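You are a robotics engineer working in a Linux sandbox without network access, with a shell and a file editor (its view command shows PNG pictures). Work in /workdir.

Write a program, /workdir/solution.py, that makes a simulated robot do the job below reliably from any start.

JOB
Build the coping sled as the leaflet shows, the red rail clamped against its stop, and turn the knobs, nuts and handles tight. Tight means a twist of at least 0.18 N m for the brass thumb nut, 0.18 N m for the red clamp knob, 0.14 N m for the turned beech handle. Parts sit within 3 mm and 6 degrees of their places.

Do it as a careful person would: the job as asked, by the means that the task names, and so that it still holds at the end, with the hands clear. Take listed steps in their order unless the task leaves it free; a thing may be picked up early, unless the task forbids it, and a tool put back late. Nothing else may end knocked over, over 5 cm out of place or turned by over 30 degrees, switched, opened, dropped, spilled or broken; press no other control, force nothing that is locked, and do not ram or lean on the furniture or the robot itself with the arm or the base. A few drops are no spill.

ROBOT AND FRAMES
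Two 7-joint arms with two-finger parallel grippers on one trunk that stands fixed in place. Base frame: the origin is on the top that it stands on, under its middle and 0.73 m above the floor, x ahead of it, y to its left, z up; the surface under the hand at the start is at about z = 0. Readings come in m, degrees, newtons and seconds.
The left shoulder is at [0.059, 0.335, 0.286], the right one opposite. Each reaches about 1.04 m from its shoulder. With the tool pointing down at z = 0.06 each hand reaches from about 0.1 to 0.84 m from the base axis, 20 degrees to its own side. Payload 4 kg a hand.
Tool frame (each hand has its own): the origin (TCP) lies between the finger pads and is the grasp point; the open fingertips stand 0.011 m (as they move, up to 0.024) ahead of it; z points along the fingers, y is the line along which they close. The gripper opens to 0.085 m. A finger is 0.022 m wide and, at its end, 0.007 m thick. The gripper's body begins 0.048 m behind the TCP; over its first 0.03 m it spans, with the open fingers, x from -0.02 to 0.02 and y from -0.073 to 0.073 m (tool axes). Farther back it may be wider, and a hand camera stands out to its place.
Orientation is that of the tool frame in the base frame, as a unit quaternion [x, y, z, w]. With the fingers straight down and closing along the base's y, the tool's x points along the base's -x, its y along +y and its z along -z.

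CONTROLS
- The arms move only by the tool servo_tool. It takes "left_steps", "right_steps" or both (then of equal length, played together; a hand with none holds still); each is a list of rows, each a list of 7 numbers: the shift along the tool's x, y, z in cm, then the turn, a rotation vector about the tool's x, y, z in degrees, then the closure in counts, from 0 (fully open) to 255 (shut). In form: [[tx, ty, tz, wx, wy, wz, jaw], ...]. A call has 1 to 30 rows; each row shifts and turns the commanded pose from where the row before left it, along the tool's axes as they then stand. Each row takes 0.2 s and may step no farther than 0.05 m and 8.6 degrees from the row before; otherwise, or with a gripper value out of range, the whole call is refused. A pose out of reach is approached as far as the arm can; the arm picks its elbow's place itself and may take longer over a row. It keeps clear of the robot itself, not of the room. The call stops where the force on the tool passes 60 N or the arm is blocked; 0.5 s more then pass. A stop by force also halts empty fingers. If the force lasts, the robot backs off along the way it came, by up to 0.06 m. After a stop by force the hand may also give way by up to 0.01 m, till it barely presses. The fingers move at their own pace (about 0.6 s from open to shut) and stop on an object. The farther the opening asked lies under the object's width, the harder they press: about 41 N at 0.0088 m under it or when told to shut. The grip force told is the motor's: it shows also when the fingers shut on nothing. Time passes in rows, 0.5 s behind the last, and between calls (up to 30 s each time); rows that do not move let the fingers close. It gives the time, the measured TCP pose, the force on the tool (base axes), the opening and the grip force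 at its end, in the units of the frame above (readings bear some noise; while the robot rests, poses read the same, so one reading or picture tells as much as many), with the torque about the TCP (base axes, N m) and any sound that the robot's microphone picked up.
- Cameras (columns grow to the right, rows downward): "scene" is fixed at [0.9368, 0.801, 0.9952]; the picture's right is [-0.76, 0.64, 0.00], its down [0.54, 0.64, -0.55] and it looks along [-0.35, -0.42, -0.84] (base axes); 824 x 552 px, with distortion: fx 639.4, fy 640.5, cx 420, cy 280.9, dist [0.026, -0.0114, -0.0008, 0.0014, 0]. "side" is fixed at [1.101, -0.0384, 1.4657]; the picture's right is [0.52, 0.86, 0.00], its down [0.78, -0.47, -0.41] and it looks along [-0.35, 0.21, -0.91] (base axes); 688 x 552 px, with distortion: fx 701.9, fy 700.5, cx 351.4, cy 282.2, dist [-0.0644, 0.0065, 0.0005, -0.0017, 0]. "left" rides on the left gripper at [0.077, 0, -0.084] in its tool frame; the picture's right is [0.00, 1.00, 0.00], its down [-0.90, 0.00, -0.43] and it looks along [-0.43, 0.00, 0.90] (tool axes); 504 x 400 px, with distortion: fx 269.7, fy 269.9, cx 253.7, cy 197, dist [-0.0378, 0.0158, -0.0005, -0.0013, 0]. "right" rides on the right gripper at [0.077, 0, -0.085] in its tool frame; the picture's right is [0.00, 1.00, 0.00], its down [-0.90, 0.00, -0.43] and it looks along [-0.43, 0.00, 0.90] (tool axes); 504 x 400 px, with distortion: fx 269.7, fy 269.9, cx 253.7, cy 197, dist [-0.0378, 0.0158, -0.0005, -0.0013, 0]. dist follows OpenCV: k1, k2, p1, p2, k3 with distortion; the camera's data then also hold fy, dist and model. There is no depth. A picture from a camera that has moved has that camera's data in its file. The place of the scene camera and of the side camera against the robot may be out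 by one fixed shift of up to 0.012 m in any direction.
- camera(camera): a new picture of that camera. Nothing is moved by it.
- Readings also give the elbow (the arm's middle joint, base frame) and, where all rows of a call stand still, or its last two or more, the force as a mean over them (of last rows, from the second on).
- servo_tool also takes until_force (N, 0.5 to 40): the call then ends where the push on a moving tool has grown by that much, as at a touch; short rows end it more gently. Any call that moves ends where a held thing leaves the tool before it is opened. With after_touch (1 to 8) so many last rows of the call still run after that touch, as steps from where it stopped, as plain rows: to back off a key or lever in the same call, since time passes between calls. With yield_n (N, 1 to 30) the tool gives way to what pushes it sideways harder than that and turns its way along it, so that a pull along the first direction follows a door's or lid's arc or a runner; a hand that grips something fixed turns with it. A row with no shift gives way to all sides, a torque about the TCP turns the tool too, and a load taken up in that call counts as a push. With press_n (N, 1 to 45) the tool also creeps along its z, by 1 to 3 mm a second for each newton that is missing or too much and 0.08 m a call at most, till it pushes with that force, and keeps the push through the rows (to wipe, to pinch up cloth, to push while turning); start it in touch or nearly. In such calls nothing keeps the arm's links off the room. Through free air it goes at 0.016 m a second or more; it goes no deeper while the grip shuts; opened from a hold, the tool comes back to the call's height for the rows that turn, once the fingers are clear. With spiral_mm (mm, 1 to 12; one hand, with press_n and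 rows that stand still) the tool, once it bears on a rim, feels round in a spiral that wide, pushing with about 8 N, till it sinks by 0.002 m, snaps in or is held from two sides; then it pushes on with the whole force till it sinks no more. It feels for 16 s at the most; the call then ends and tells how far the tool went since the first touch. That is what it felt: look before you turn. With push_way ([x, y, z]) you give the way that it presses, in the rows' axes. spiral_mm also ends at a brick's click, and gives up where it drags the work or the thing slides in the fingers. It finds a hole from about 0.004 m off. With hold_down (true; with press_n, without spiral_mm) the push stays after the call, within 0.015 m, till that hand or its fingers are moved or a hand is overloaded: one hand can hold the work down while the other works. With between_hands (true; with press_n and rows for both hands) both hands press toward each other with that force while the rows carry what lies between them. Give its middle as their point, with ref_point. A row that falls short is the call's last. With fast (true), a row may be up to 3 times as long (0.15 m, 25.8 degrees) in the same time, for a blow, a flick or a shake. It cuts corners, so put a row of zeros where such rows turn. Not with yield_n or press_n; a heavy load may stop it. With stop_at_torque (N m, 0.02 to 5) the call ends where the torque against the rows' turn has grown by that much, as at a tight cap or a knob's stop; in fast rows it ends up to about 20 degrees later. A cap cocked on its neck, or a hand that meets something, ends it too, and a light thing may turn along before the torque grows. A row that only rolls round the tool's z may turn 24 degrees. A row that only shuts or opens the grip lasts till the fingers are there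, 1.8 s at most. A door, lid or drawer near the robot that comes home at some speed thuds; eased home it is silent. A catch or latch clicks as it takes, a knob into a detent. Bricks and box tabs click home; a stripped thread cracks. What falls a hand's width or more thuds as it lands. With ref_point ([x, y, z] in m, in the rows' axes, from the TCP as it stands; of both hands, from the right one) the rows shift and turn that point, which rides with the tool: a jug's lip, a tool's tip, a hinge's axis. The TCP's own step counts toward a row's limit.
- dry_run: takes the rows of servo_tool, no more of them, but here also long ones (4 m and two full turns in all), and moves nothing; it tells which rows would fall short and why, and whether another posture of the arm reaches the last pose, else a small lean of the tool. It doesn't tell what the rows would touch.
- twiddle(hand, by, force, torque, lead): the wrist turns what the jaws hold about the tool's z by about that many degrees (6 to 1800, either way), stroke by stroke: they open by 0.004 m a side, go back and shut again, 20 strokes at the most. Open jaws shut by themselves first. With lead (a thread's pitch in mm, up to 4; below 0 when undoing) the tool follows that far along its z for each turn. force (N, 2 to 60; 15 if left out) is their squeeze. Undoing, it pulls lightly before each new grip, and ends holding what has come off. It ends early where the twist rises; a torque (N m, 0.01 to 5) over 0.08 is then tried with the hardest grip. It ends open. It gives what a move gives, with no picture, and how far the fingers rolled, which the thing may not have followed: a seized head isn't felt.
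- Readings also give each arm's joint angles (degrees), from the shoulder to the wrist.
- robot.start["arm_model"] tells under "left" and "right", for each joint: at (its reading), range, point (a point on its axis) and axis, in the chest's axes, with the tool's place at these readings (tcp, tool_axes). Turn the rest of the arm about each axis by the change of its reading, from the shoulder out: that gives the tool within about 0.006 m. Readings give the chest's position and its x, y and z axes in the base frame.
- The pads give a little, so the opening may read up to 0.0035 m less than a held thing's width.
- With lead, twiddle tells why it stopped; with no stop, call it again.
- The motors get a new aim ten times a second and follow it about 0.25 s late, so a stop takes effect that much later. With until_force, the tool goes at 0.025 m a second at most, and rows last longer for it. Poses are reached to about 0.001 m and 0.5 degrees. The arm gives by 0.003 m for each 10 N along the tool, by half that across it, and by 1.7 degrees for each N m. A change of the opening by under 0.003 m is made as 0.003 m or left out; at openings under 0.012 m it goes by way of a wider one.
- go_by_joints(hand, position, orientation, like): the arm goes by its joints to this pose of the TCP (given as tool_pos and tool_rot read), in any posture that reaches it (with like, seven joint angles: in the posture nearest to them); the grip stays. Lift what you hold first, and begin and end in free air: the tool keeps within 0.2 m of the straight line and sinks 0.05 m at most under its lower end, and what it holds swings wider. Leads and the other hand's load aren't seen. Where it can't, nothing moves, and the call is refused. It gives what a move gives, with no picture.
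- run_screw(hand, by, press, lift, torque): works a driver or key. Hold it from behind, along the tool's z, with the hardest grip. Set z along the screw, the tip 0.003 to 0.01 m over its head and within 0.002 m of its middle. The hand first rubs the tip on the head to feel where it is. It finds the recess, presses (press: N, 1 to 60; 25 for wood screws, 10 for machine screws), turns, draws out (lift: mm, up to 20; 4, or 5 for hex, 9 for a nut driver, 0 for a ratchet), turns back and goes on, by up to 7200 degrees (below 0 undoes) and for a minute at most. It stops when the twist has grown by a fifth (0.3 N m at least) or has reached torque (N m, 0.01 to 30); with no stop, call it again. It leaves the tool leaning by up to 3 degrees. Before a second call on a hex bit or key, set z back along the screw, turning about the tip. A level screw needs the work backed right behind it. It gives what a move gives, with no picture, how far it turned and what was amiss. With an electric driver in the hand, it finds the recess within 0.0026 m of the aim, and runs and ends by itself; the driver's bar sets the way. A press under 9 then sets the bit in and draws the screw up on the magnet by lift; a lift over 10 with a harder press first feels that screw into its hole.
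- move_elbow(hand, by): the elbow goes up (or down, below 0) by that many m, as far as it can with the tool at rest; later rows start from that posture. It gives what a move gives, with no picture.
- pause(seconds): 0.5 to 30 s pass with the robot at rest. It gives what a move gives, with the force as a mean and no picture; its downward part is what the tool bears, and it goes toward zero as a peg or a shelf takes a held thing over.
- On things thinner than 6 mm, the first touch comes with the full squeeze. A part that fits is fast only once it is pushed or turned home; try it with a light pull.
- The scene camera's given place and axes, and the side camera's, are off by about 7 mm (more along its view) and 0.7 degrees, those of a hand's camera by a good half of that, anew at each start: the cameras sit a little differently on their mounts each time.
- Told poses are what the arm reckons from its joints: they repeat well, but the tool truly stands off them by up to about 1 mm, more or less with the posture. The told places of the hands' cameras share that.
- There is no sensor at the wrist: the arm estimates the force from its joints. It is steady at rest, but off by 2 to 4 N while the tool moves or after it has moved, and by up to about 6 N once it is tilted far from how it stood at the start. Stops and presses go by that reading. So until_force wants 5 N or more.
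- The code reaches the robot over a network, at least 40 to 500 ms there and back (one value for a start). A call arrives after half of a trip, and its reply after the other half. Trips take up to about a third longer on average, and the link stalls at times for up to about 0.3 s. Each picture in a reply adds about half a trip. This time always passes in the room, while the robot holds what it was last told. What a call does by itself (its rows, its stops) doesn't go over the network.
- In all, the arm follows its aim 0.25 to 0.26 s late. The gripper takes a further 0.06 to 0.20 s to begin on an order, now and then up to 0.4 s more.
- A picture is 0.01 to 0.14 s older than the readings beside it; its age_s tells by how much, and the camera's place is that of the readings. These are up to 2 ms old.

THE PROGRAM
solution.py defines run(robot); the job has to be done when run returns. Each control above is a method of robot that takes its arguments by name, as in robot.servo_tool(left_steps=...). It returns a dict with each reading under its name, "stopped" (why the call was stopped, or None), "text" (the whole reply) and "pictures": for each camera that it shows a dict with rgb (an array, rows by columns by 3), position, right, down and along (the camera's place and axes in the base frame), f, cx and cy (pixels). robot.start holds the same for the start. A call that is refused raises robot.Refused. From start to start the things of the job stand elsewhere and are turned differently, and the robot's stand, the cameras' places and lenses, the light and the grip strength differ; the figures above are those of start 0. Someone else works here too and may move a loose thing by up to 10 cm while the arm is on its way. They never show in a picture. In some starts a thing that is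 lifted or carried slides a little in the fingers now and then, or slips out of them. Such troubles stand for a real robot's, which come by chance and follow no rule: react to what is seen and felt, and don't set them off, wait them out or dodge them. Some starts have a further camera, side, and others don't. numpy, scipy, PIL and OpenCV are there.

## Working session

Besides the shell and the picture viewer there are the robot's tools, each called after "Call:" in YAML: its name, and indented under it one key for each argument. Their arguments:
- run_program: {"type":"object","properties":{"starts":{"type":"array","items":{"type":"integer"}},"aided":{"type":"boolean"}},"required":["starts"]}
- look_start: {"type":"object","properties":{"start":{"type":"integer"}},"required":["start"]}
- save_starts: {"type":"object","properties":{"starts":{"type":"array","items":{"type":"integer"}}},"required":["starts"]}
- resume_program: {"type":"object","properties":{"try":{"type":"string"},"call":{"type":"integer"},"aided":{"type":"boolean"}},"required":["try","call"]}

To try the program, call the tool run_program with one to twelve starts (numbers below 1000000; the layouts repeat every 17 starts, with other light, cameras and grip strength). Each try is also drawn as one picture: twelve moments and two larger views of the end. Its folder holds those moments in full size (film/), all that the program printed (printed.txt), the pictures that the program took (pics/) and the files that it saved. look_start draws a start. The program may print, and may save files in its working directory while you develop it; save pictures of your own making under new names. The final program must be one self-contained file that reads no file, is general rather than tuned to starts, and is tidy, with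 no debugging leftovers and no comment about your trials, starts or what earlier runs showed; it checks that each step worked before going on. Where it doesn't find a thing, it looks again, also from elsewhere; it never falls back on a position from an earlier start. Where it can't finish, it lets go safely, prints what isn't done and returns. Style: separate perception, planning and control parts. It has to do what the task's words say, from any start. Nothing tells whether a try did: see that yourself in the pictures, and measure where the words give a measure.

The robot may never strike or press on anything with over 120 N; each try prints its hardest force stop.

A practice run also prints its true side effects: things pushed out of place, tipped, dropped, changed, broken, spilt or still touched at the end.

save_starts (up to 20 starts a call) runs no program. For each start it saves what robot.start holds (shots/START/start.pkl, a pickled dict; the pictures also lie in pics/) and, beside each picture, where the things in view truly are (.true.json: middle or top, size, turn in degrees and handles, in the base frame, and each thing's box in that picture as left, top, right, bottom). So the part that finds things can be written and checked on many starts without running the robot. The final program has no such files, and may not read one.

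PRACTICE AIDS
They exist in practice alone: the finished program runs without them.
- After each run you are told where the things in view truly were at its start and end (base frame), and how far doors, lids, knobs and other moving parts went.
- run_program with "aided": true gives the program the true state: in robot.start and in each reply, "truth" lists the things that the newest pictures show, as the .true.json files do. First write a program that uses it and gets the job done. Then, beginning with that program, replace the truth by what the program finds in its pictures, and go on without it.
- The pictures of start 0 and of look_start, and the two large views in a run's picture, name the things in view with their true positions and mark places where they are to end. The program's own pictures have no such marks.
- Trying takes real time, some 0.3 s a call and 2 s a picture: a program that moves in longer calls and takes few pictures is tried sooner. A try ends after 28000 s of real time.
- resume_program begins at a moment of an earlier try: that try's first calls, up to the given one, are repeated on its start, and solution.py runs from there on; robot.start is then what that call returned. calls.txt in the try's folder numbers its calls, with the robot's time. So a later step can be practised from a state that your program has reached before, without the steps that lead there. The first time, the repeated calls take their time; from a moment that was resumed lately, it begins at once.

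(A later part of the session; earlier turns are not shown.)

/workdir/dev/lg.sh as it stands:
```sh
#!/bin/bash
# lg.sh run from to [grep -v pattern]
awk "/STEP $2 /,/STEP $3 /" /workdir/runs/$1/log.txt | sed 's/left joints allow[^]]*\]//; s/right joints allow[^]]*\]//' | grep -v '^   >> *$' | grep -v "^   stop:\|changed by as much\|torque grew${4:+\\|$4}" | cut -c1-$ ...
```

```bash
cd /workdir && F='fly\|aim\|   w[0-9]\|gripped\|stroke\|>>\|screw from\|seen True'; for r in 017_start5; do echo == $r; grep -v "$F" runs/$r/log.txt | grep -v final | cut -c1-150; done
```

```text
== 017_start5
learnt; missing {}
STEP 0 fence clock 47.9 real 139 cpu 31
  t=48 move fence [ 0.661 -0.     0.014] tilt 0 sc 0.71 left c1.0 tilts 15/15 w40 gaps 8/4 drop 2 -> place
   in: above 1.7 (depth 2.0 travel 43.4) side [0.5 0.1] F [ 2.4  1.3 -0.2]
STEP 1 fence clock 111.7 real 222 cpu 33
  t=112 move fence [0.507 0.006 0.012] tilt 19 sc 0.71 left c1.1 tilts 19/0 w76 gaps 5/4 drop 0 -> place
   in: above -0.2 (depth -1.0 travel 43.4) side [ 0.2 -0.3] F [ 0.4 -0.2  0.5]
STEP 2 backer clock 143.5 real 270 cpu 34
  t=144 move backer [ 0.652 -0.132  0.019] tilt 0 sc 0.86 right c0.1 tilts 0/0 w36 gaps 8/4 drop 0 -> place
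   in: above -0.0 (depth -1.0 travel 0) side [-0.  -0.3] F [ 0.8 -0.5  2.8]
STEP 3 rail clock 178.3 real 320 cpu 37
  t=178 move rail [ 0.488 -0.148  0.019] tilt 0 sc 0.77 left c1.1 tilts 0/0 w36 gaps 8/4 drop 0 -> place
   INJECTED slip at [0.568 0.194 0.13 ]
   MISHAP the rail slipped out
   looked round [0.568 0.194 0.13 ] missing {}
  t=216 move backer [0.52  0.121 0.023] tilt 0 sc 0.70 left c1.3 tilts 0/0 w76 gaps 5/4 drop 0 -> place
   in: above -1.0 (depth -1.0 travel 0) side [0.5 0.3] F [2.6 0.5 0.3]
  t=254 move rail [0.562 0.162 0.031] tilt 6 sc 0.80 left c1.2 tilts 6/0 w36 gaps 8/4 drop 0 -> place
  t=259 move rail [0.564 0.162 0.031] tilt 7 sc 0.82 left c1.2 tilts 7/0 w36 gaps 8/4 drop 0 -> place
   in: above 0.3 (depth -1.0 travel 12) side [ 0.4 -0.8] F [2.4 1.  0.6]
STEP 4 peg clock 289.4 real 489 cpu 52
  t=289 move peg [ 0.53  -0.041  0.03 ] tilt 0 sc 0.67 left c0.2 tilts 0/0 w15 gaps 8/4 drop 2 -> place
   in: above 2.7 (depth 1.9 travel 30.2) side [0.1 0. ] F [3.5 0.6 1.1]
STEP 5 peg clock 319.9 real 535 cpu 54
  t=320 move peg [ 0.458 -0.074  0.03 ] tilt 0 sc 0.62 right c0.3 tilts 0/0 w15 gaps 8/4 drop 2 -> place
   INJECTED slip at [0.5   0.035 0.148]
   MISHAP the peg slipped out
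   looked round [0.5   0.035 0.148] missing {}
  t=356 move peg [0.43  0.052 0.007] tilt 83 sc 0.51 right c2.4 tilts 38/45 w15 gaps 8/4 drop 8 -> place
   in: above 8.1 (depth 8.3 travel 30.2) side [-0.1 -0.1] F [ 2.3 -0.5  0.2]
   left peg seen False 0.34 caught False misses [0.8 0.  0.2]
   looked round [0.522 0.1   0.026] missing {}
STEP 6 collar clock 419.7 real 681 cpu 66
  t=420 move collar [0.537 0.523 0.013] tilt 0 sc 0.74 left c0.6 tilts 0/0 w20 gaps 8/4 drop 0 -> place
   INJECTED slip at [0.565 0.369 0.122]
   MISHAP the collar slipped out
   looked round [0.565 0.369 0.122] missing {}
  t=453 move collar [0.546 0.462 0.013] tilt 0 sc 0.74 left c0.6 tilts 0/0 w20 gaps 8/4 drop 0 -> place
   in: above -0.3 (depth -1.0 travel 31.4) side [-0.1  0.3] F [1.2 0.8 0.1]
STEP 7 collar clock 486.6 real 780 cpu 73
  t=487 move collar [0.453 0.548 0.013] tilt 0 sc 0.58 left c0.8 tilts 0/0 w20 gaps 8/4 drop 0 -> place
   in: above -0.4 (depth -1.0 travel 31.4) side [ 0.3 -0.2] F [2.1 0.7 2.2]
STEP 8 bar clock 518.8 real 829 cpu 75
  t=519 move bar [0.462 0.403 0.014] tilt 0 sc 0.79 left c0.6 tilts 0/0 w26 gaps 8/4 drop 0 -> place
   INJECTED slip at [0.567 0.181 0.121]
   MISHAP the bar slipped out
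   looked round [0.567 0.181 0.121] missing {}
   NO PLAN
   surveyed, missing {}
   NO PLAN
   surveyed, missing {}
   NO PLAN
   surveyed, missing {}
   NO PLAN
   surveyed, missing {}
```

```bash
cd /workdir && F='fly\|aim\|   w[0-9]\|gripped\|stroke\|>>\|screw from\|seen True'; grep -v "$F" runs/017_start6/log.txt | grep -v final | awk '/STEP 8 /,0' | cut -c1-140 | head -130
```

```text
STEP 8 bar clock 431.8 real 708 cpu 57
  t=432 move bar [0.465 0.387 0.014] tilt 0 sc 0.85 left c0.6 tilts 0/0 w26 gaps 8/4 drop 0 -> place
   INJECTED slip at [0.563 0.201 0.12 ]
   MISHAP the bar slipped out
   looked round [0.563 0.201 0.12 ] missing {}
  t=458 move bar [0.505 0.274 0.036] tilt 18 sc 0.79 left c0.7 tilts 3/15 w26 gaps 8/4 drop 3 -> place
   in: above 2.5 (depth 2.6 travel 21.4) side [ 0.1 -0.2] F [-0.2 -2.9  0. ]
STEP 9 knob clock 490.7 real 801 cpu 61
  t=491 move knob [0.682 0.585 0.022] tilt 0 sc 0.75 left c0.3 tilts 0/0 w37 gaps 8/4 drop 0 -> place
   in: above 6.6 (depth 6.9 travel 9.4) side [ 0.7 -0.4] F [ 0.  -2.4 -0.8]
   twists [0.1  0.03 0.12 0.1  0.16 0.22 0.12 0.12 0.04 0.08 0.26 0.16] idle -0.1 ev 0.31 [-5.5 -3.8 11.4]
   twists [ 0.13  0.14 -0.01  0.08  0.16  0.09 -0.05  0.01 -0.01  0.1   0.18  0.14] idle -0.12 ev -0.24 [-2.7 -2.7  7. ]
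   twists [0.56] idle -0.08 ev 0.46 [-4.8 -2.1 10.8]
   tight after 2188 deg, above 2.9
STEP 10 knob clock 649.6 real 1193 cpu 62
  t=650 move knob [0.614 0.644 0.019] tilt 89 sc 0.59 left c6.7 tilts 1/0 w42 gaps 8/4 drop 0 -> rest 90 [0.605 0.657 0.019]
   looked round [0.605 0.657 0.019] missing {}
  t=696 move knob [0.605 0.657 0.019] tilt 90 sc 0.59 left c3.7 tilts 45/45 w42 gaps 8/4 drop 0 -> rest 0 [0.605 0.657 0.013]
  t=735 move knob [0.605 0.658 0.013] tilt 0 sc 0.68 left c0.1 tilts 0/0 w37 gaps 8/4 drop 0 -> place
   in: above 7.6 (depth 6.9 travel 9.4) side [0.1 0.2] F [ 0.6 -1.8  2.1]
   twists [-0.02  0.04  0.08  0.01  0.03 -0.05 -0.01  0.08 -0.1 ] idle -0.05 ev -0.84 [-1.9 -3.2  6.9]
   twists [0.42 0.24 0.6 ] idle -0.06 ev 0.94 [-0.6 -2.1  5.7]
   tight after 2183 deg, above 1.2
STEP 11 pillar clock 882.3 real 1598 cpu 67
  t=882 move pillar [0.497 0.554 0.028] tilt 0 sc 0.65 left c0.1 tilts 0/0 w18 gaps 8/4 drop 0 -> place
   in: above -0.1 (depth -1.0 travel 61.4) side [-0.1  0.1] F [ 1.2 -1.2  0.9]
STEP 12 pillar clock 914.5 real 1644 cpu 69
  t=914 move pillar [0.731 0.347 0.008] tilt 89 sc 0.46 left c3.2 tilts 31/60 w18 gaps 8/4 drop 0 -> place
   INJECTED slip at [0.714 0.348 0.125]
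   MISHAP the pillar slipped out
   looked round [0.714 0.348 0.125] missing {}
  t=943 move pillar [0.706 0.303 0.008] tilt 89 sc 0.43 left c6.9 tilts 1/0 w18 gaps 8/4 drop 0 -> rest 90 [ 0.581 -0.03   0.017]
   MISHAP the pillar or the base isn't where it was
   looked round [0.706 0.303 0.008] missing {}
  t=964 move pillar [0.705 0.301 0.008] tilt 90 sc 0.35 left c7.0 tilts 0/0 w18 gaps 8/4 drop 0 -> rest 90 [ 0.589 -0.03   0.017]
   looked round [ 0.589 -0.03   0.017] missing {}
  t=1014 move pillar [ 0.589 -0.03   0.017] tilt 90 sc 0.48 left c2.2 tilts 45/45 w18 gaps 8/4 drop 0 -> place
   MISHAP the pillar or the base isn't where it was
   looked round [ 0.589 -0.03   0.017] missing {}
  t=1045 move pillar [ 0.589 -0.03   0.017] tilt 90 sc 0.47 left c2.7 tilts 45/45 w18 gaps 8/4 drop 0 -> place
   width 0.0065 0.018
   looked round [ 0.589 -0.03   0.017] missing {}
  t=1087 move pillar [ 0.523 -0.078  0.017] tilt 89 sc 0.51 left c2.2 tilts 44/45 w18 gaps 8/4 drop 0 -> place
   MISHAP the pillar or the base isn't where it was
   looked round [ 0.523 -0.078  0.017] missing {}
  t=1117 move pillar [ 0.523 -0.078  0.017] tilt 90 sc 0.49 left c2.8 tilts 45/45 w18 gaps 8/4 drop 0 -> place
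   in: above 0.1 (depth -1.0 travel 61.4) side [-0.3  0.2] F [ 1.6 -1.9  3.1]
STEP 13 visor clock 1167.9 real 1963 cpu 123
  t=1168 move visor [ 0.55  -0.218  0.022] tilt 0 sc 0.76 left c0.7 tilts 15/15 w48 gaps 8/4 drop 0 -> place
   INJECTED slip at [0.545 0.112 0.151]
   MISHAP the visor slipped out
   looked round [0.545 0.112 0.151] missing {}
  t=1216 move visor [0.548 0.063 0.047] tilt 14 sc 0.75 left c0.3 tilts 14/0 w48 gaps 8/4 drop 0 -> place
   in: above 0.5 (depth -1.0 travel 21.4) side [-0.3 -0.4] F [ 1.3 -1.7  2.6]
STEP 14 washer clock 1258.5 real 2065 cpu 130
  t=1258 move washer [0.67 0.45 0.02] tilt 0 sc 0.83 left c0.2 tilts 0/0 w20 gaps 8/4 drop 3 -> place
   in: above 2.1 (depth 2.6 travel 13.4) side [0.7 0.3] F [ 0.2 -1.4  1.6]
STEP 15 washer clock 1288.3 real 2104 cpu 131
  t=1288 move washer [0.61 0.45 0.02] tilt 0 sc 0.86 left c0.2 tilts 0/0 w20 gaps 8/4 drop 2 -> place
   in: above 11.7 (depth 2.4 travel 13.4) side [0.1 0.7] F [-1.8 -1.9  3.7]
   in: above 2.2 (depth 2.4 travel 13.4) side [ 0.2 -0.1] F [-0.1 -1.1  1.1]
STEP 16 nut clock 1324.3 real 2159 cpu 133
  t=1324 move nut [0.555 0.512 0.016] tilt 0 sc 0.68 left c0.1 tilts 0/0 w26 gaps 8/4 drop 0 -> place
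   INJECTED slip at [0.424 0.273 0.119]
   MISHAP the nut slipped out
   looked round [0.424 0.273 0.119] missing {}
  t=1353 move nut [0.715 0.52  0.012] tilt 42 sc 0.58 left c3.4 tilts 3/45 w26 gaps 8/4 drop 0 -> rest 0 [0.623 0.588 0.017]
  t=1388 move nut [0.623 0.589 0.016] tilt 0 sc 0.51 left c0.1 tilts 0/0 w26 gaps 8/4 drop 0 -> place
   in: above 6.7 (depth 5.9 travel 8.4) side [0.2 0.1] F [-0.2 -2.8  4.7]
   twists [-0.06 -0.14  0.16  0.14  0.16  0.06  0.01 -0.06  0.04 -0.04] idle -0.18 ev -0.73 [-1.3 -1.7 10.7]
   twists [-0.02  0.11  0.1   0.11 -0.11 -0.14  0.03  0.03 -0.05] idle -0.21 ev -0.84 [-4.3 -3.4 11. ]
   twists [-0.09  0.16  0.02 -0.01  0.02  0.12  0.02 -0.03  0.18 -0.05 -0.06] idle -0.21 ev -0.82 [-2.6 -1.1 12.6]
   twists [ 0.08  0.06 -0.11 -0.02 -0.03  0.02 -0.01] idle -0.21 ev -0.71 [-2.7 -1.  13. ]
   twists [0.06 0.11 0.25 0.01 0.07 0.13 0.06 0.1  0.11 0.21 0.22 0.16] idle -0.21 ev 0.29 [-2.6 -3.5 10.7]
   twists [0.28 0.24 0.36 0.41 0.29 0.27 0.1  0.33] idle -0.21 ev 1.48 [ 0.  -3.4  4.1]
   tight after 2203 deg, above -2.9
STEP 17 nut clock 1587.3 real 2864 cpu 141
  t=1587 move nut [0.459 0.382 0.022] tilt 89 sc 0.62 left c6.9 tilts 32/60 w26 gaps 5/4 drop 1 -> rest 0 [0.559 0.556 0.017]
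   INJECTED slip at [0.513 0.508 0.136]
   MISHAP the nut slipped out
   looked round [0.513 0.508 0.136] missing {}
  t=1618 move nut [0.549 0.482 0.012] tilt 0 sc 0.71 left c0.4 tilts 0/0 w26 gaps 8/4 drop 0 -> place
   in: above 6.2 (depth 5.9 travel 8.4) side [0.6 0.7] F [ 0.  -2.5 -0.4]
   MISHAP the nut slipped out
   looked round [0.652 0.301 0.102] missing {}
  t=1667 move nut [0.652 0.3   0.069] tilt 0 sc 0.66 left c0.4 tilts 0/0 w26 gaps 5/4 drop 0 -> place
   in: above 6.6 (depth 5.9 travel 8.4) side [0.1 0.1] F [ 1.4 -2.2 -0.8]
   twists [ 0.01  0.08  0.16  0.06 -0.04  0.09  0.19 -0.07  0.1   0.1   0.15 -0.08] idle -0.18 ev -0.45 [-3.7 -2.   9.2]
   twists [-0.09  0.1   0.07  0.1   0.05  0.12 -0.03  0.01 -0.03 -0.06] idle -0.24 ev -0.72 [-3.  -0.9  9.3]
   twists [0.3  0.15 0.27 0.22 0.26 0.07 0.1  0.18 0.1  0.1  0.07 0.09] idle -0.24 ev 0.76 [-1.5 -2.7  6.7]
   tight after 2572 deg, above 1.7
  t=1856 move nut [0.654 0.301 0.071] tilt 0 sc 0.58 left c0.1 tilts 0/0 w26 gaps 8/4 drop 0 -> place
   twists [-0.05 -0.15 -0.12 -0.02] idle -0.15 ev -0.74 [-4.7 -3.7  8.6]
   twists [-0.09 -0.02 -0.1   0.1  -0.1 ] idle -0.19 ev -0.71 [ 0.1 -3.8  8.7]
   twists [ 0.01  0.16  0.12  0.12  0.02  0.08  0.09  0.07  0.06 -0.04  0.31  0.14] idle -0.23 ev -0.06 [-3.5 -2.1  8.7]
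   twists [ 0.07  0.13  0.    0.07 -0.01 -0.08  0.04 -0.02  0.13  0.28  0.12 -0.06] idle -0.22 ev -0.53 [-2.4 -3.1  8. ]
   twists [ 0.08  0.07 -0.   -0.05 -0.16 -0.15] idle -0.17 ev -0.81 [-2.5 -1.   7.9]
   looked round [0.654 0.301 0.072] missing {}
  t=2068 move nut [0.655 0.3   0.069] tilt 0 sc 0.67 left c0.4 tilts 0/0 w26 gaps 5/4 drop 0 -> place
   in: above 5.9 (depth 5.9 travel 8.4) side [0.  0.3] F [-0.3 -1.3  0.2]
   twists [-0.22 -0.21 -0.01] idle -0.2 ev -0.75 [-2.5 -1.3  7.7]
   twists [ 0.02 -0.12 -0.06 -0.14] idle -0.2 ev -0.7 [-3.5 -2.9  7.5]
   twists [-0.12  0.09  0.08  0.15  0.01 -0.03  0.14 -0.04  0.04 -0.  ] idle -0.2 ev -0.72 [-2.5 -1.1  6.9]
   looked round [0.655 0.3   0.072] missing {}
  t=2294 move nut [0.656 0.299 0.069] tilt 0 sc 0.67 left c0.4 tilts 0/0 w26 gaps 5/4 drop 0 -> place
   in: above 6.3 (depth 5.9 travel 8.4) side [-0.1 -0. ] F [-0.7 -2.5  0.1]
   twists [-0.01 -0.12 -0.12 -0.08] idle -0.18 ev -0.72 [-2.6 -1.7  5.9]
   twists [ 0.05  0.12 -0.06  0.05  0.08 -0.01 -0.04 -0.01  0.1  -0.01] idle -0.18 ev -0.73 [-1.5 -1.4  6.5]
   twists [ 0.14 -0.06 -0.02 -0.1  -0.08 -0.08] idle -0.19 ev -0.8 [-4.3 -2.9  7.9]
   twists [-0.02 -0.01 -0.06  0.08  0.01 -0.01 -0.09] idle -0.2 ev -0.82 [-1.5 -2.7  6.3]
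   twists [ 0.08  0.05 -0.16  0.2   0.08  0.02  0.02  0.16 -0.02 -0.05 -0.02] idle -0.2 ev -0.76 [-2.6 -2.9  7.6]
   looked round [0.657 0.3   0.071] missing {}
  t=2509 move nut [0.657 0.299 0.069] tilt 0 sc 0.66 left c0.4 tilts 0/0 w26 gaps 5/4 drop 0 -> place
   in: above 5.5 (depth 5.9 travel 8.4) side [0.6 0.6] F [-1.4 -1.3 -0.8]
   twists [-0.04  0.31  0.18  0.18  0.12 -0.03  0.09  0.21  0.12  0.05  0.15  0.16] idle -0.29 ev 0.3 [-3.5 -2.2  8.8]
   twists [ 0.11  0.08  0.14  0.07 -0.04 -0.02  0.09 -0.07  0.02  0.1   0.13 -0.12] idle -0.24 ev -0.71 [-1.7 -1.3  6.8]
   twists [-0.03  0.14  0.32  0.08  0.1   0.12 -0.08 -0.01 -0.02 -0.04  0.12  0.05] idle -0.24 ev -0.41 [-2.7 -1.7  6.1]
   looked round [0.656 0.3   0.071] missing {}
  t=2771 move nut [0.657 0.298 0.069] tilt 0 sc 0.65 left c0.4 tilts 0/0 w26 gaps 5/4 drop 0 -> place
   in: above 5.9 (depth 5.9 travel 8.4) side [0.3 0. ] F [-0.5 -2.4 -1.1]
   twists [-0.01 -0.08 -0.1   0.04 -0.02 -0.05] idle -0.18 ev -0.8 [-3.3 -3.8  8.1]
   looked round [0.658 0.3   0.072] missing {}
  t=2998 move nut [0.658 0.299 0.069] tilt 0 sc 0.65 left c0.4 tilts 0/0 w26 gaps 5/4 drop 0 -> place
   in: above 5.1 (depth 5.9 travel 8.4) side [-0.3  0.8] F [ 0.  -1.9  0.5]
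   twists [ 0.06 -0.03 -0.08 -0.04  0.07  0.03  0.08  0.14  0.09 -0.07] idle -0.2 ev -0.75 [-4.1 -2.   5.9]
   looked round [0.658 0.3   0.072] missing {}
  t=3245 move nut [0.659 0.298 0.069] tilt 0 sc 0.66 left c0.4 tilts 0/0 w26 gaps 5/4 drop 0 -> place
   in: above 5.8 (depth 5.9 travel 8.4) side [0.5 0.5] F [ 0.7 -3.1 -0.9]
   twists [ 0.07  0.13  0.02 -0.12 -0.05  0.15  0.12 -0.01  0.1   0.09  0.05  0.31] idle -0.3 ev -0.34 [-5.5 -4.   7.6]
   twists [ 0.02  0.03  0.07 -0.03  0.13  0.01  0.    0.04 -0.01  0.  ] idle -0.3 ev -0.74 [-4.4 -3.4  6.1]
```

```bash
cd /workdir && W=185 dev/lg.sh 017_start6 12 13 "fly\|aim" | head -40; W=185 dev/lg.sh 017_start8 4 6 "fly" | head -64
```

```text
STEP 12 pillar clock 914.5 real 1644 cpu 69
  t=914 move pillar [0.731 0.347 0.008] tilt 89 sc 0.46 left c3.2 tilts 31/60 w18 gaps 8/4 drop 0 -> place
   w070 base 0.70/71 [ 0.3 -0.7 -0. ] [ 0. -0.  0.] slack [ 0.2 -0.4  0. ] | pillar 0.49 [ 0.4 -0.5  0. ] [0.5 1.  0. ]
   gripped w 16.7/18.0 F 38.8 off [-0.7 -0.5 -0.3]
   >> heard: thud
   INJECTED slip at [0.714 0.348 0.125]
   MISHAP the pillar slipped out
   looked round [0.714 0.348 0.125] missing {}
  t=943 move pillar [0.706 0.303 0.008] tilt 89 sc 0.43 left c6.9 tilts 1/0 w18 gaps 8/4 drop 0 -> rest 90 [ 0.581 -0.03   0.017]
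   w074 base 0.76/121 [-0.   0.2  0. ] [0. 0. 0.] slack [ 0.4 -0.2 -0.4] | pillar 0.35 [-0.7 -1.2 -0. ] [0.4 0.5 0.1]
   MISHAP the pillar or the base isn't where it was
   looked round [0.706 0.303 0.008] missing {}
  t=964 move pillar [0.705 0.301 0.008] tilt 90 sc 0.35 left c7.0 tilts 0/0 w18 gaps 8/4 drop 0 -> rest 90 [ 0.589 -0.03   0.017]
   w078 base 0.76/122 [-0.   0.3 -0. ] [-0. -0.  0.] slack [ 0.6 -0.3  0.2] | pillar 0.37 [-0.3 -0.  -0. ] [0.2 0.3 0.4]
   gripped w 16.7/18.0 F 35.2 off [-0.5  0.  -0.2]
   w079 base 0.79/105 [-0.2  0.  -0. ] [0. 0. 0.] slack [ 0.3 -0.  -0.2] | held 0.52 [-0.6 -0.1 -1. ] [0.  0.5 0.1]
   w080 base 0.80/100 [-0.3  0.3  0. ] [-0.  0.  0.] slack [ 0.2 -0.1  0. ] | pillar 0.43 [-0.2  0.4  0. ] [-0.4  0.6 -0.9]
   looked round [ 0.589 -0.03   0.017] missing {}
  t=1014 move pillar [ 0.589 -0.03   0.017] tilt 90 sc 0.48 left c2.2 tilts 45/45 w18 gaps 8/4 drop 0 -> place
   >> left hand out of reach, approached as far as the arm can: row 1
   w085 base 0.75/176 [ 0.5 -0.4 -0. ] [ 0. -0. -0.] slack [ 0.  -0.1 -0.4] | pillar 0.32 [-0.6  0.7  0. ] [ 0.2 -0.4 -0.5]
   MISHAP the pillar or the base isn't where it was
   looked round [ 0.589 -0.03   0.017] missing {}
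  t=1045 move pillar [ 0.589 -0.03   0.017] tilt 90 sc 0.47 left c2.7 tilts 45/45 w18 gaps 8/4 drop 0 -> place
   w090 base 0.74/179 [ 0.4 -0.2 -0. ] [ 0. -0. -0.] slack [ 0.1 -0.1 -0.2] | pillar 0.39 [-0.1 -0.1  0. ] [ 0.1 -0.1 -0.3]
   width 0.0065 0.018
   MISHAP the pillar isn't gripped
   looked round [ 0.589 -0.03   0.017] missing {}
  t=1087 move pillar [ 0.523 -0.078  0.017] tilt 89 sc 0.51 left c2.2 tilts 44/45 w18 gaps 8/4 drop 0 -> place
   w095 base 0.74/154 [ 0.4 -0.3 -0. ] [0. 0. 0.] slack [-0.1 -0.2 -0.2] | pillar 0.35 [-0.2 -0.2  0. ] [ 0.1 -0.2  0.2]
   MISHAP the pillar or the base isn't where it was
   >> left hand out of reach, approached as far as the arm can: row 1
   looked round [ 0.523 -0.078  0.017] missing {}
  t=1117 move pillar [ 0.523 -0.078  0.017] tilt 90 sc 0.49 left c2.8 tilts 45/45 w18 gaps 8/4 drop 0 -> place
   >> left hand out of reach, approached as far as the arm can: row 1
   w100 base 0.74/164 [ 0.5 -0.6 -0. ] [ 0.  -0.  -0.1] slack [ 0.1 -0.2 -0.3] | pillar 0.39 [-0.6  0.6  0. ] [ 0.1 -0.3 -0.6]
   gripped w 16.7/18.0 F 35.8 off [-0.8 -0.5  0.9]
   w101 base 0.66/187 [-0.6 -1.   0. ] [-0. -0.  0.] slack [ 0.2 -0.6  0.2] | held 0.49 [ 0. -0. -0.] [ 0.   0.1 -0. ]
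   w102 base 0.66/183 [-0.2  0.6 -0. ] [ 0.  -0.  -0.1] slack [ 0.5  0.1 -0. ] | held 0.44 [-0. -0. -0.] [ 0.  0. -0.]
   in: above 0.1 (depth -1.0 travel 61.4) side [-0.3  0.2] F [ 1.6 -1.9  3.1]
STEP 4 peg clock 220.1 real 386 cpu 41
  t=220 move peg [ 0.708 -0.017  0.022] tilt 0 sc 0.65 right c0.5 tilts 15/15 w15 gaps 8/4 drop 3 -> place
   w017 base 0.64/14 [ 0.1 -0.3 -0. ] [-0.   0.  -0.1] slack [ 0.6  0.6 -0. ] | peg 0.63 [-0.3  0.1 -0. ] [ 0.1 -0.3 -0. ]
   gripped w 15.5/15.4 F 26.7 off [-0.5  0.5  0.8]
   w018 base 0.65/169 [0.2 0.  0. ] [-0.   0.  -0.1] slack [ 0.6  0.6 -0.3] | held 0.46 [ 0.2 -0.   0.1] [0.  0.3 0. ]
   w019 base 0.62/149 [-0.  -0.1  0. ] [ 0.  -0.  -0.1] slack [ 0.5  0.4 -0.3] | held 0.48 [ 0.1 -0.   0.1] [0.  0.3 0. ]
   aim miss [0.16 0.03] [ 0.16 -0.07  0.03]
   in: above 4.0 (depth 3.3 travel 30.2) side [0.5 0.3] F [-2.7 -0.2 -2. ]
   w020 base 0.64/153 [-0.1  0.  -0. ] [0.  0.  0.1] slack [ 0.4  0.4 -0.3] | peg 0.55 [-0.7 -0.1 -4.1] [ 0.2 -0.2  0.1]
   left peg seen True 0.55 caught False misses [ 0.2 -0.1  0.1]
STEP 5 peg clock 253.0 real 435 cpu 42
  t=253 move peg [ 0.661 -0.022  0.021] tilt 2 sc 0.67 right c0.4 tilts 2/0 w15 gaps 8/4 drop 2 -> place
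   w021 base 0.70/42 [ 0.1 -0.  -0. ] [ 0. -0.  0.] slack [0.9 0.1 0. ] | peg 0.59 [ 0.3  0.2 -0. ] [-0.1 -0.5 -0. ]
   gripped w 16.0/15.4 F 26.6 off [ 0.1 -0.6  0.2]
   w022 base 0.66/181 [-0.3  0.1  0. ] [-0.  -0.   0.1] slack [ 0.7  0.1 -0.3] | held 0.35 [ 0.2 -0.1 -0. ] [ 0.   0.7 -0. ]
   w023 base 0.58/153 [ 0.3 -0.1  0. ] [-0.  -0.   0.1] slack [ 0.6 -0.1 -0.5] | held 0.48 [ 2.  -0.2 -0.1] [ 0.1  7.1 -0. ]
   aim miss [-0.07  0.17] [-0.16 -0.04  0.16]
   in: above 29.2 (depth 1.7 travel 30.2) side [0.  0.7] F [-1.9 -1.8  3.2]
   w024 base 0.54/141 [-0.4  0.   0. ] [-0.  0.  0.] slack [ 0.2 -0.4 -0.7] | held 0.37 [-0.2 -0.1 -0. ] [ 0.  -0.3 -0. ]
   aim miss [-0.21  0.75] [ 0.22  0.22 -0.18]
   in: above 29.1 (depth 1.7 travel 30.2) side [0.5 0.3] F [-3.3 -2.5  5.9]
   w025 base 0.51/140 [ 0.1 -0.   0. ] [-0. -0. -0.] slack [ 0.4 -0.1 -0.6] | held 0.45 [ 0.2 -0.  -0. ] [ 0.   0.6 -0. ]
   aim miss [-0.14  0.15] [ 0.03 -0.31  0.09]
   in: above 28.8 (depth 1.7 travel 30.2) side [0.8 1.5] F [-1.5  0.2  4.2]
   w026 base 0.51/143 [-0.1  0.1  0. ] [-0. -0.  0.] slack [ 0.1 -0.1 -0.4] | held 0.47 [ 0.2 -0.  -0. ] [ 0.   0.7 -0. ]
   aim miss [ 0.79 -0.69] [ 0.16 -0.21  0.11]
   in: above 29.2 (depth 1.7 travel 30.2) side [-0.4 -0.8] F [-2.2 -2.   4.9]
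   w027 base 0.52/144 [-0.2 -0.  -0. ] [ 0.  0. -0.] slack [ 0.2 -0.1 -0.5] | held 0.45 [ 0.1 -0.  -0. ] [-0.   0.4  0. ]
   aim miss [-0.11 -0.07] [ 0.17  0.24 -0.17]
   in: above 28.8 (depth 1.7 travel 30.2) side [ 0.6 -0.2] F [-3.  -1.9  4.3]
   w028 base 0.53/144 [ 0.3  0.1 -0. ] [0. 0. 0.] slack [ 0.3  0.1 -0.5] | held 0.52 [-0.2 -0.  -0. ] [ 0.  -0.4 -0. ]
   aim miss [0.09 0.03] [0.12 0.28 0.17]
   in: above 28.8 (depth 1.7 travel 30.2) side [-0.4  0.7] F [-3.5 -3.3  5.2]
   w029 base 0.51/142 [-0.2  0.2  0. ] [-0. -0. -0.] slack [ 0.3  0.2 -0.6] | held 0.42 [-0.1  0.  -0. ] [ 0.  -0.2 -0. ]
   aim miss [ 0.02 -0.06] [-0.1  -0.35  0.27]
   in: above 18.3 (depth 1.7 travel 30.2) side [1.6 2. ] F [ 0.6 -1.4 -0.3]
   w030 base 0.45/139 [-0.6 -0.3 -0. ] [0.  0.  0.1] slack [ 0.3  0.1 -0.4] | held 0.31 [-0.   0.1  0. ] [-0.  -0.2  0. ]
   aim miss [0.06 0.22] [0.41 0.12 0.15]
   in: above 17.3 (depth 1.7 travel 30.2) side [-0.4 -2.3] F [ 0.5 -0.2  3.5]
   w031 base 0.54/188 [-1.4 -0.5 -0. ] [ 0.  -0.   0.2] slack [ 0.3 -0.1 -0.6] | peg 0.29 [ -0.3   0.1 -17.3] [-0.   0.1  0.3]
   left peg seen False 0.29 caught True misses [ 1.7 -0.   0.2]
   looked round [0.424 0.222 0.026] missing {}
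  t=353 move backer [0.444 0.221 0.023] tilt 0 sc 0.81 left c1.2 tilts 0/0 w76 gaps 5/4 drop 0 -> place
   w035 base 0.51/159 [ 0.7  0.2 -0. ] [0. 0. 0.] slack [ 1.2  0.1 -0.4] | backer 0.81 [0.6 0.5 0. ] [ 0.2 -0.1 -0.1]
   gripped w 76.0/76.0 F 26.0 off [0.1 0.2 0.2]
   w036 base 0.48/131 [ 0.2 -0.  -0. ] [-0.  0.  0.] slack [ 1.2  0.1 -0.5] | held 0.58 [-0.1 -0.  -0.4] [ 0.   1.2 -0.1]
   w037 base 0.42/83 [-0.4  0.4 -0. ] [ 0.  0. -0.] slack [ 1.2 -0.  -0.5] | held 0.40 [-0.   0.   0.1] [ 0.  -1.4 -0. ]
   aim miss [-0.29  0.27] [ 0.43  0.06 -0.21]
   in: above -0.5 (depth -1.0 travel 0) side [ 0.2 -0.6] F [-1.   1.6  2. ]
   w038 base 0.50/162 [ 0.1 -0.4  0. ] [ 0.  -0.   0.1] slack [ 1.  -0.1 -0.6] | backer 0.89 [-0.2 -0.8  0.9] [-0.5  0.1  0.2]
   left backer seen True 0.89 caught False misses [0.9 0.3 0.3]
  t=384 move peg [0.424 0.22  0.033] tilt 2 sc 0.67 left c0.2 tilts 2/0 w15 gaps 8/4 drop 2 -> place
   w039 base 0.56/137 [-0.6  0.4 -0. ] [-0.  0. -0.] slack [ 0.5  0.5 -0.5] | peg 0.33 [ 2.6  1.  -0. ] [-0.9  1.4  0. ]
   MISHAP the peg or the base isn't where it was
   looked round [0.424 0.22  0.033] missing {}
STEP 6 collar clock 397.9 real 708 cpu 54
```

```bash
cd /workdir; wc -l src/*.py; cat src/50_job.py
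```

```text
    18 src/00_head.py
   363 src/10_geometry.py
    41 src/12_hand.py
   172 src/14_kit.py
   238 src/20_camera.py
   168 src/22_fit.py
   217 src/24_search.py
   206 src/26_scene.py
    89 src/30_routes.py
   148 src/32_grips.py
    98 src/34_plans.py
   166 src/40_arm.py
   308 src/50_job.py
  2232 total


# ======================================================================================================================
# The job
# ======================================================================================================================

SURVEY = {  # x, y and the camera's side, for upright looks from 0.21 m up that cover the bench ahead of the leaflet
    "right": [(0.47, -0.03, 90), (0.62, -0.03, 90), (0.60, -0.10, 0), (0.46, -0.12, 0), (0.47, -0.2, -90),
              (0.62, -0.2, -90)],
    "left": [(0.47, 0.62, 90), (0.64, 0.62, 90), (0.66, 0.52, 0), (0.48, 0.52, 0), (0.47, 0.44, -90),
             (0.64, 0.44, -90), (0.55, 0.15, -90), (0.60, 0.19, 0), (0.55, 0.25, 90)],
}
PARKED = {"left": pointing_down((0.5, 0.64, 0.24), 30), "right": pointing_down((0.5, -0.45, 0.24), -15)}
HOVER = 0.004  # over the top of a stud
FEELERS = [(0, 0, 0), (0, 0, 0), (1, 0, 0), (-1, 0, 0), (0, 1, 1), (0, -1, -1), (2, 0, -1), (-2, 0, 1)]  # mm, mm, 0.3 deg
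STROKE = 240  # degrees: whole lobes of a knob, and little enough for the swinging elbow to stay over the leaflet


class Job:
    def __init__(self, robot):
        self.scene = Scene()
        self.arms = {hand: Arm(robot, hand) for hand in SHOULDERS}
        self.tightened = set()  # places

    def hover(self, arm, target):
        """Takes a hand over a tool pose, with the other hand out of the way."""
        for other in self.arms.values():
            if other is not arm and not other.parked:
                self.fly(other, PARKED[other.hand])
                other.parked = True
        arm.parked = False
        self.fly(arm, target)

    def fly(self, arm, target):
        path = flight(arm.hand, arm.pose, target, arm.roll, self.scene.relief(), arm.load)
        if path.t[0, 2] - arm.pose.t[2] > 0.005:
            arm.glide(path[0])
        arm.follow(path[1:])
        arm.lift_elbow()
        miss = path[-1].step_from(arm.pose)
        dbg(f'   fly {arm.hand} rows {len(path.t)} z {path.t[:,2].max():.3f} miss {np.linalg.norm(miss[3:])*1000:.1f} {np.degrees(np.linalg.norm(miss[:3])):.1f} j {arm.reading("joint angles").round()[3:]}', level=2)  #DEBUG
        if np.linalg.norm(miss[3:]) > 0.012 or np.linalg.norm(miss[:3]) > 0.05:
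            dbg(f'   FLY MISS {np.linalg.norm(miss[3:])*1000:.1f} {np.degrees(np.linalg.norm(miss[:3])):.1f} j {arm.reading("joint angles").round()}', arm.reply["text"][-300:])  #DEBUG
            arm.follow(route(arm.hand, arm.pose, path[-1], arm.roll))

    def views_from(self, arm, poses):
        views = []
        for pose in poses:
            self.hover(arm, pose)
            views.append(arm.look())
        return views

    def survey(self, attempt):
        """Views of the whole bench, from other spots at each attempt."""
        views, shift = [], turn(UP, 100 * attempt)[:2, 0] * 0.02 * bool(attempt)
        for hand, looks in SURVEY.items():
            self.arms[hand].opening = FULL_OPENING
            views += self.views_from(self.arms[hand], [pointing_down((x + shift[0], y + shift[1], 0.21), yaw)
                                                       for x, y, yaw in looks])
        return views

    def look_round(self, spot):
        """Looks at a spot from several sides and brings the scene up to date there."""
        holding = [arm for arm in self.arms.values() if arm.load]
        arm = max(holding or self.arms.values(), key=lambda arm: len(looks_at(spot, arm.hand)) - 0.5 * arm.parked)
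        if not arm.load:
            arm.opening = FULL_OPENING
        views = self.views_from(arm, looks_at(spot, arm.hand))
        area = [np.clip(spot[k] + np.array([-0.2, 0.2]), *BENCH_AREA[k]) for k in (0, 1)]
        self.scene.review(views, area, arm.load)
        dbg_views('round', views, self.scene.things)  #DEBUG
        dbg('   looked round', spot.round(3), 'missing', self.scene.missing(arm.load))  #DEBUG

    def look_everywhere(self, attempt):
        views = self.survey(attempt)
        self.scene.review(views, BENCH_AREA)
        dbg_views('survey', views, self.scene.things)  #DEBUG
        dbg('   surveyed, missing', self.scene.missing())  #DEBUG

    def watch(self, arm, part=None, prior=resting):
        """One look from where the hand is, at the base, at a part and at what the hand holds."""
        view = arm.look()
        before = [self.scene.base.pose, part and part.pose, arm.load and arm.load.pose]  #DEBUG
        if arm.load:
            view.held = arm.load = fit_in_hand(arm.load, view)
        as_thought = self.scene.follow([view], 0.04, part, prior)
        arm.stand_by(view)
        dbg_watch(self.scene, arm, view, part, before)  #DEBUG
        return as_thought

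    def take(self, move):
        """Takes hold of a part; tells whether it lay as the move was planned for."""
        arm, part = self.arms[move.hand], move.part
        planned, start = part.pose, part.pose.inverse() @ move.start
        arm.opening = min(move.width + 2 * move.take_gap, FULL_OPENING)
        self.hover(arm, move.start @ move.grip)
        if not self.watch(arm, part):
            raise Mishap(f"the {part.name} or the base isn't where it was", planned.t)
        self.scene.settle([part])
        if not same_pose(part.kind, part.pose, planned, 0.002, 4):
            return False
        target = part.pose @ start @ move.grip
        arm.glide(raised(target, arm.pose.t[2]))
        if arm.feel(target, 8) > 0.003:
            raise Mishap(f"something is in the way of the {part.name}", part.pose.t)
        arm.settle(target)
        if not arm.shut_on(move.width):
            dbg('   width', arm.width, move.width)  #DEBUG
            arm.open(move.width + 2 * move.take_gap)
            raise Mishap(f"the {part.name} isn't gripped", part.pose.t)
        held = arm.pose.inverse() @ part.pose @ start
        dbg(f'   gripped w {arm.width*1000:.1f}/{move.width*1000:.1f} F {arm.reading("grasp_force")} off {((held.t-move.grip.inverse().t)*1000).round(1)}', level=2)  #DEBUG
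        arm.load = part.at(Pose(move.grip.R.T, held.t * (1, 0, 1) + move.grip.inverse().t * NORTH))
        self.scene.things.remove(part)
        return True

    def let_go(self, move):
        """Opens the hand and lifts it away; gives the part, where it was left."""
        arm = self.arms[move.hand]
        part = arm.load.at(arm.pose @ arm.load.pose)
        arm.open(move.width + 2 * move.leave_gap)
        self.scene.things.append(part)
        self.fly(arm, arm.pose)
        return part

    def rest(self, move):
        """Sets the held part down on free ground."""
        arm = self.arms[move.hand]
        self.hover(arm, move.end @ move.grip)
        self.watch(arm)
        target = move.end.shifted((move.drop or -0.001) * UP) @ arm.load.pose.inverse()
        arm.glide(raised(target, arm.pose.t[2]))
        arm.feel(target.shifted(0.006 * UP), 6)
        arm.feel(target, 5, gently=True)
        part = self.let_go(move)
        part.pose, part.rests = move.end, part.rests + 1
        if not self.watch(arm, part) or part.pose.tilt > 10:
            self.look_round(move.end.t)
        self.scene.settle([part])

    def put_back(self, move):
        self.rest(replace(move, end=move.start, leave_gap=move.take_gap, drop=0))

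    def seat(self, move, short=0.0):
        """The tool's pose for the held part to sit in its place, or so many millimetres short of its stop."""
        place, load = move.goal.place, self.arms[move.hand].load
        on_base = Pose(turn(UP, heading(move.goal.base.R.T @ move.end.R[:, 0])), place.pose.t + short * MM * NORTH)
        return self.scene.base.pose @ on_base @ load.pose.inverse()

    def insert(self, move):
        """Lowers the held part into its place, or onto its thread, feeling about if it is stopped on the way.
        Tells whether it is in, or so far in that it finds its own way once it is let go of."""
        arm, place = self.arms[move.hand], move.goal.place
        top = place.travel * MM
        depth = top - 0.0025 if place.pitch else move.drop or -0.001
        self.hover(arm, self.seat(move, place.slide))
        if not self.watch(arm):
            self.look_round(self.scene.base.pose.t)
            self.hover(arm, self.seat(move, place.slide))
            if not self.watch(arm):
                return False
        height = top + HOVER
        arm.glide(raised(self.seat(move, place.slide), arm.pose.t[2]))
        arm.feel(self.seat(move, place.slide).shifted(height * UP), 8)
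        for attempt, (along_pads, across, yaw) in enumerate(FEELERS):
            self.watch(arm)
            seat = self.seat(move, place.slide)
            shift = turn(UP, heading(arm.pose.R[:, 1])) @ (across, along_pads, 0) * MM
            aim = seat.nudged(np.r_[0, 0, 0.006 * yaw, shift])
            arm.settle(aim.shifted(height * UP))
            dbg(f'   aim miss {((arm.pose.t-aim.t)[:2]*1000).round(2)} {np.degrees(aim.step_from(arm.pose)[:3]).round(2)}', level=2)  #DEBUG
            entered = max(height - HOVER - 0.004, depth)
            if arm.feel(aim.shifted(entered * UP), 6, gently=True) < 0.002 and entered > depth:
                arm.feel(aim.shifted(depth * UP), 7)
            above = arm.pose.t[2] - seat.t[2]
            dbg(f'   in: above {above*1000:.1f} (depth {depth*1000:.1f} travel {place.travel}) side {((arm.pose.t-seat.t)[:2]*1000).round(1)} F {arm.reading("contact_force")}')  #DEBUG
            if above < max(depth, 0) + 0.002 or above < top - 0.012 and attempt >= 3:
                return True
            height = min(above, top) + HOVER
            arm.glide(aim.shifted(height * UP))
        return False

    def screw(self, move):
        """Screws the held part down stroke by stroke, and tightens it once it resists."""
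        arm, place = self.arms[move.hand], move.goal.place
        arm.lift_elbow(0.05)
        start, low, idle, rolled, resists = arm.pose, self.seat(move).t[2], [arm.twist], 0, False
        total = 0  #DEBUG
        dbg(f'   screw from j7 {arm.roll} above {(start.t[2]-low)*1000:.1f}', level=2)  #DEBUG
        for _ in range(int(place.travel / place.pitch * 360 / STROKE) + 8):
            if not resists:
                stopped = arm.stroke(STROKE / 2 - rolled, place.pitch * MM)
                resists = stopped or arm.twist - np.median(idle) > 2 * DOUBT
            elif arm.tighten(np.median(idle)):
                dbg(f'   tight after {total:.0f} deg, above {(arm.pose.t[2]-low)*1000:.1f}')  #DEBUG
                self.tightened.add(place)
                arm.play([along(-LEAN / 2)])
                return
            else:
                stopped = resists = False
            total -= rolled  #DEBUG
            rolled = heading(start.R.T @ arm.pose.R[:, 0])
            total += rolled  #DEBUG
            dbg(f'   stroke t={arm.reply["clock"]} total {total:.0f} above {(arm.pose.t[2]-low)*1000:.1f} side {((arm.pose.t-start.t)[:2]*1000).round(1)} F {arm.reading("contact_force")} Tz {arm.twist} j7 {arm.roll} w {arm.width} elbow z {arm.reading("elbow")[2]:.2f} stop {stopped}', level=2)  #DEBUG
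            back = 60 * round((rolled + STROKE / 2) / 60)
            arm.regrip(max(low - arm.pose.t[2], 0.001) if stopped else LEAN, back, move.width)  # a stop ends the lean
            rolled -= back
            idle.append(arm.twist)

    def leave_in_place(self, move):
        """Lets go of the held part at its place and looks at how it sits there."""
        arm, place, scene = self.arms[move.hand], move.goal.place, self.scene
        part = self.let_go(move)
        left = scene.on_base(part)
        caught = place not in self.tightened if place.pitch else left.t[2] - place.pose.t[2] > move.drop + 0.002
        part.on_base = place.upright(left, place.pose.t[2])
        seen = self.watch(arm, part, placed)
        dbg(f'   left {part.name} seen {seen} {part.score:.2f} caught {caught} misses {np.round(place.misses(scene.on_base(part)),1)}')  #DEBUG
        if caught or not seen or not scene.part_at(place) or scene.out_of_place(scene.unsecured, [arm.view], 1):
            self.look_round(part.pose.t)

    def advance(self, place):
        """Makes one move toward filling a place; tells whether there was any to make."""
        scene, part = self.scene, self.scene.part_at(place)
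        if part and place.seats(scene.on_base(part)) and (place in self.tightened or not place.pitch):
            part.place, part.on_base = place, scene.on_base(part)
            return True
        self.tightened.discard(place)
        move = plan_hold(part, place, scene) if part else plan(place, scene)
        if not move:
            return False
        dbg_move(self, move)  #DEBUG
        arm = self.arms[move.hand]
        if not self.take(move):
            return True
        if not move.goal.place:
            self.rest(move)
        elif part or self.insert(move):
            if place.pitch:
                self.screw(move)
                dbg_after_screw(self, move)  #DEBUG
            if place.slide:
                arm.glide(self.seat(move, -1.2).shifted(0.0005 * UP))
            self.leave_in_place(move)
        else:
            self.put_back(move)
        return True

    def build(self):
        """Finds the kit, then fills the places in the leaflet's order as far as that works."""
        if not any(self.scene.learn(self.survey(attempt)) for attempt in range(3)):
            return
        dbg('learnt; missing', self.scene.missing())  #DEBUG
        moves, surveys = collections.Counter(), collections.Counter()
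        while self.scene.open_places:
            place = self.scene.open_places[0]
            if not moves[place] and not dbg_step(self, place): break  #DEBUG
            moves[place] += 1
            if moves[place] > 20 or surveys[place] > 3:
                break
            try:
                if not self.advance(place):
                    dbg('   NO PLAN')  #DEBUG
                    surveys[place] += 1
                    self.look_everywhere(surveys[place])
            except Mishap as mishap:
                print(f"Looking again: {mishap}.")
                dbg(f"   MISHAP {mishap}")  #DEBUG
                self.lift_hands()
                self.look_round(mishap.spot)
        self.inspect()

    def inspect(self):
        """Looks the sled over from several sides and tells of parts that have left their places."""
        arm, built = self.arms["left"], self.scene.built
        arm.opening = FULL_OPENING
        views = self.views_from(arm, looks_at(self.scene.base.pose.t, arm.hand))
        self.scene.follow(views, 0.12)
        dbg_final(self.scene, views, built)  #DEBUG
        for part in self.scene.out_of_place(built, views):
            print(f"Not sure: a {part.name} doesn't show in its place.")

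    def lift_hands(self):
        for arm in self.arms.values():
            if arm.pose.t[2] < 0.11:
                self.fly(arm, arm.pose)

    def finish(self):
        """Sets down whatever is still held, takes the hands clear and tells what isn't done."""
        for arm in self.arms.values():
            if arm.load:
                arm.load = None
                arm.feel(arm.pose.shifted(-arm.pose.t[2] * UP), 6)
                arm.open(arm.width + 0.008)
        self.lift_hands()
        for arm in self.arms.values():
            self.fly(arm, PARKED[arm.hand])
        undone = ", ".join(place.name for place in self.scene.open_places)
        print(f"Not built in: {undone}." if undone else "The sled is built.")


def run(robot):
    job = Job(robot)
    try:
        job.build()
    except robot.Refused as refusal:
        print(f"The robot refused a move: {refusal}")
    job.finish()
```

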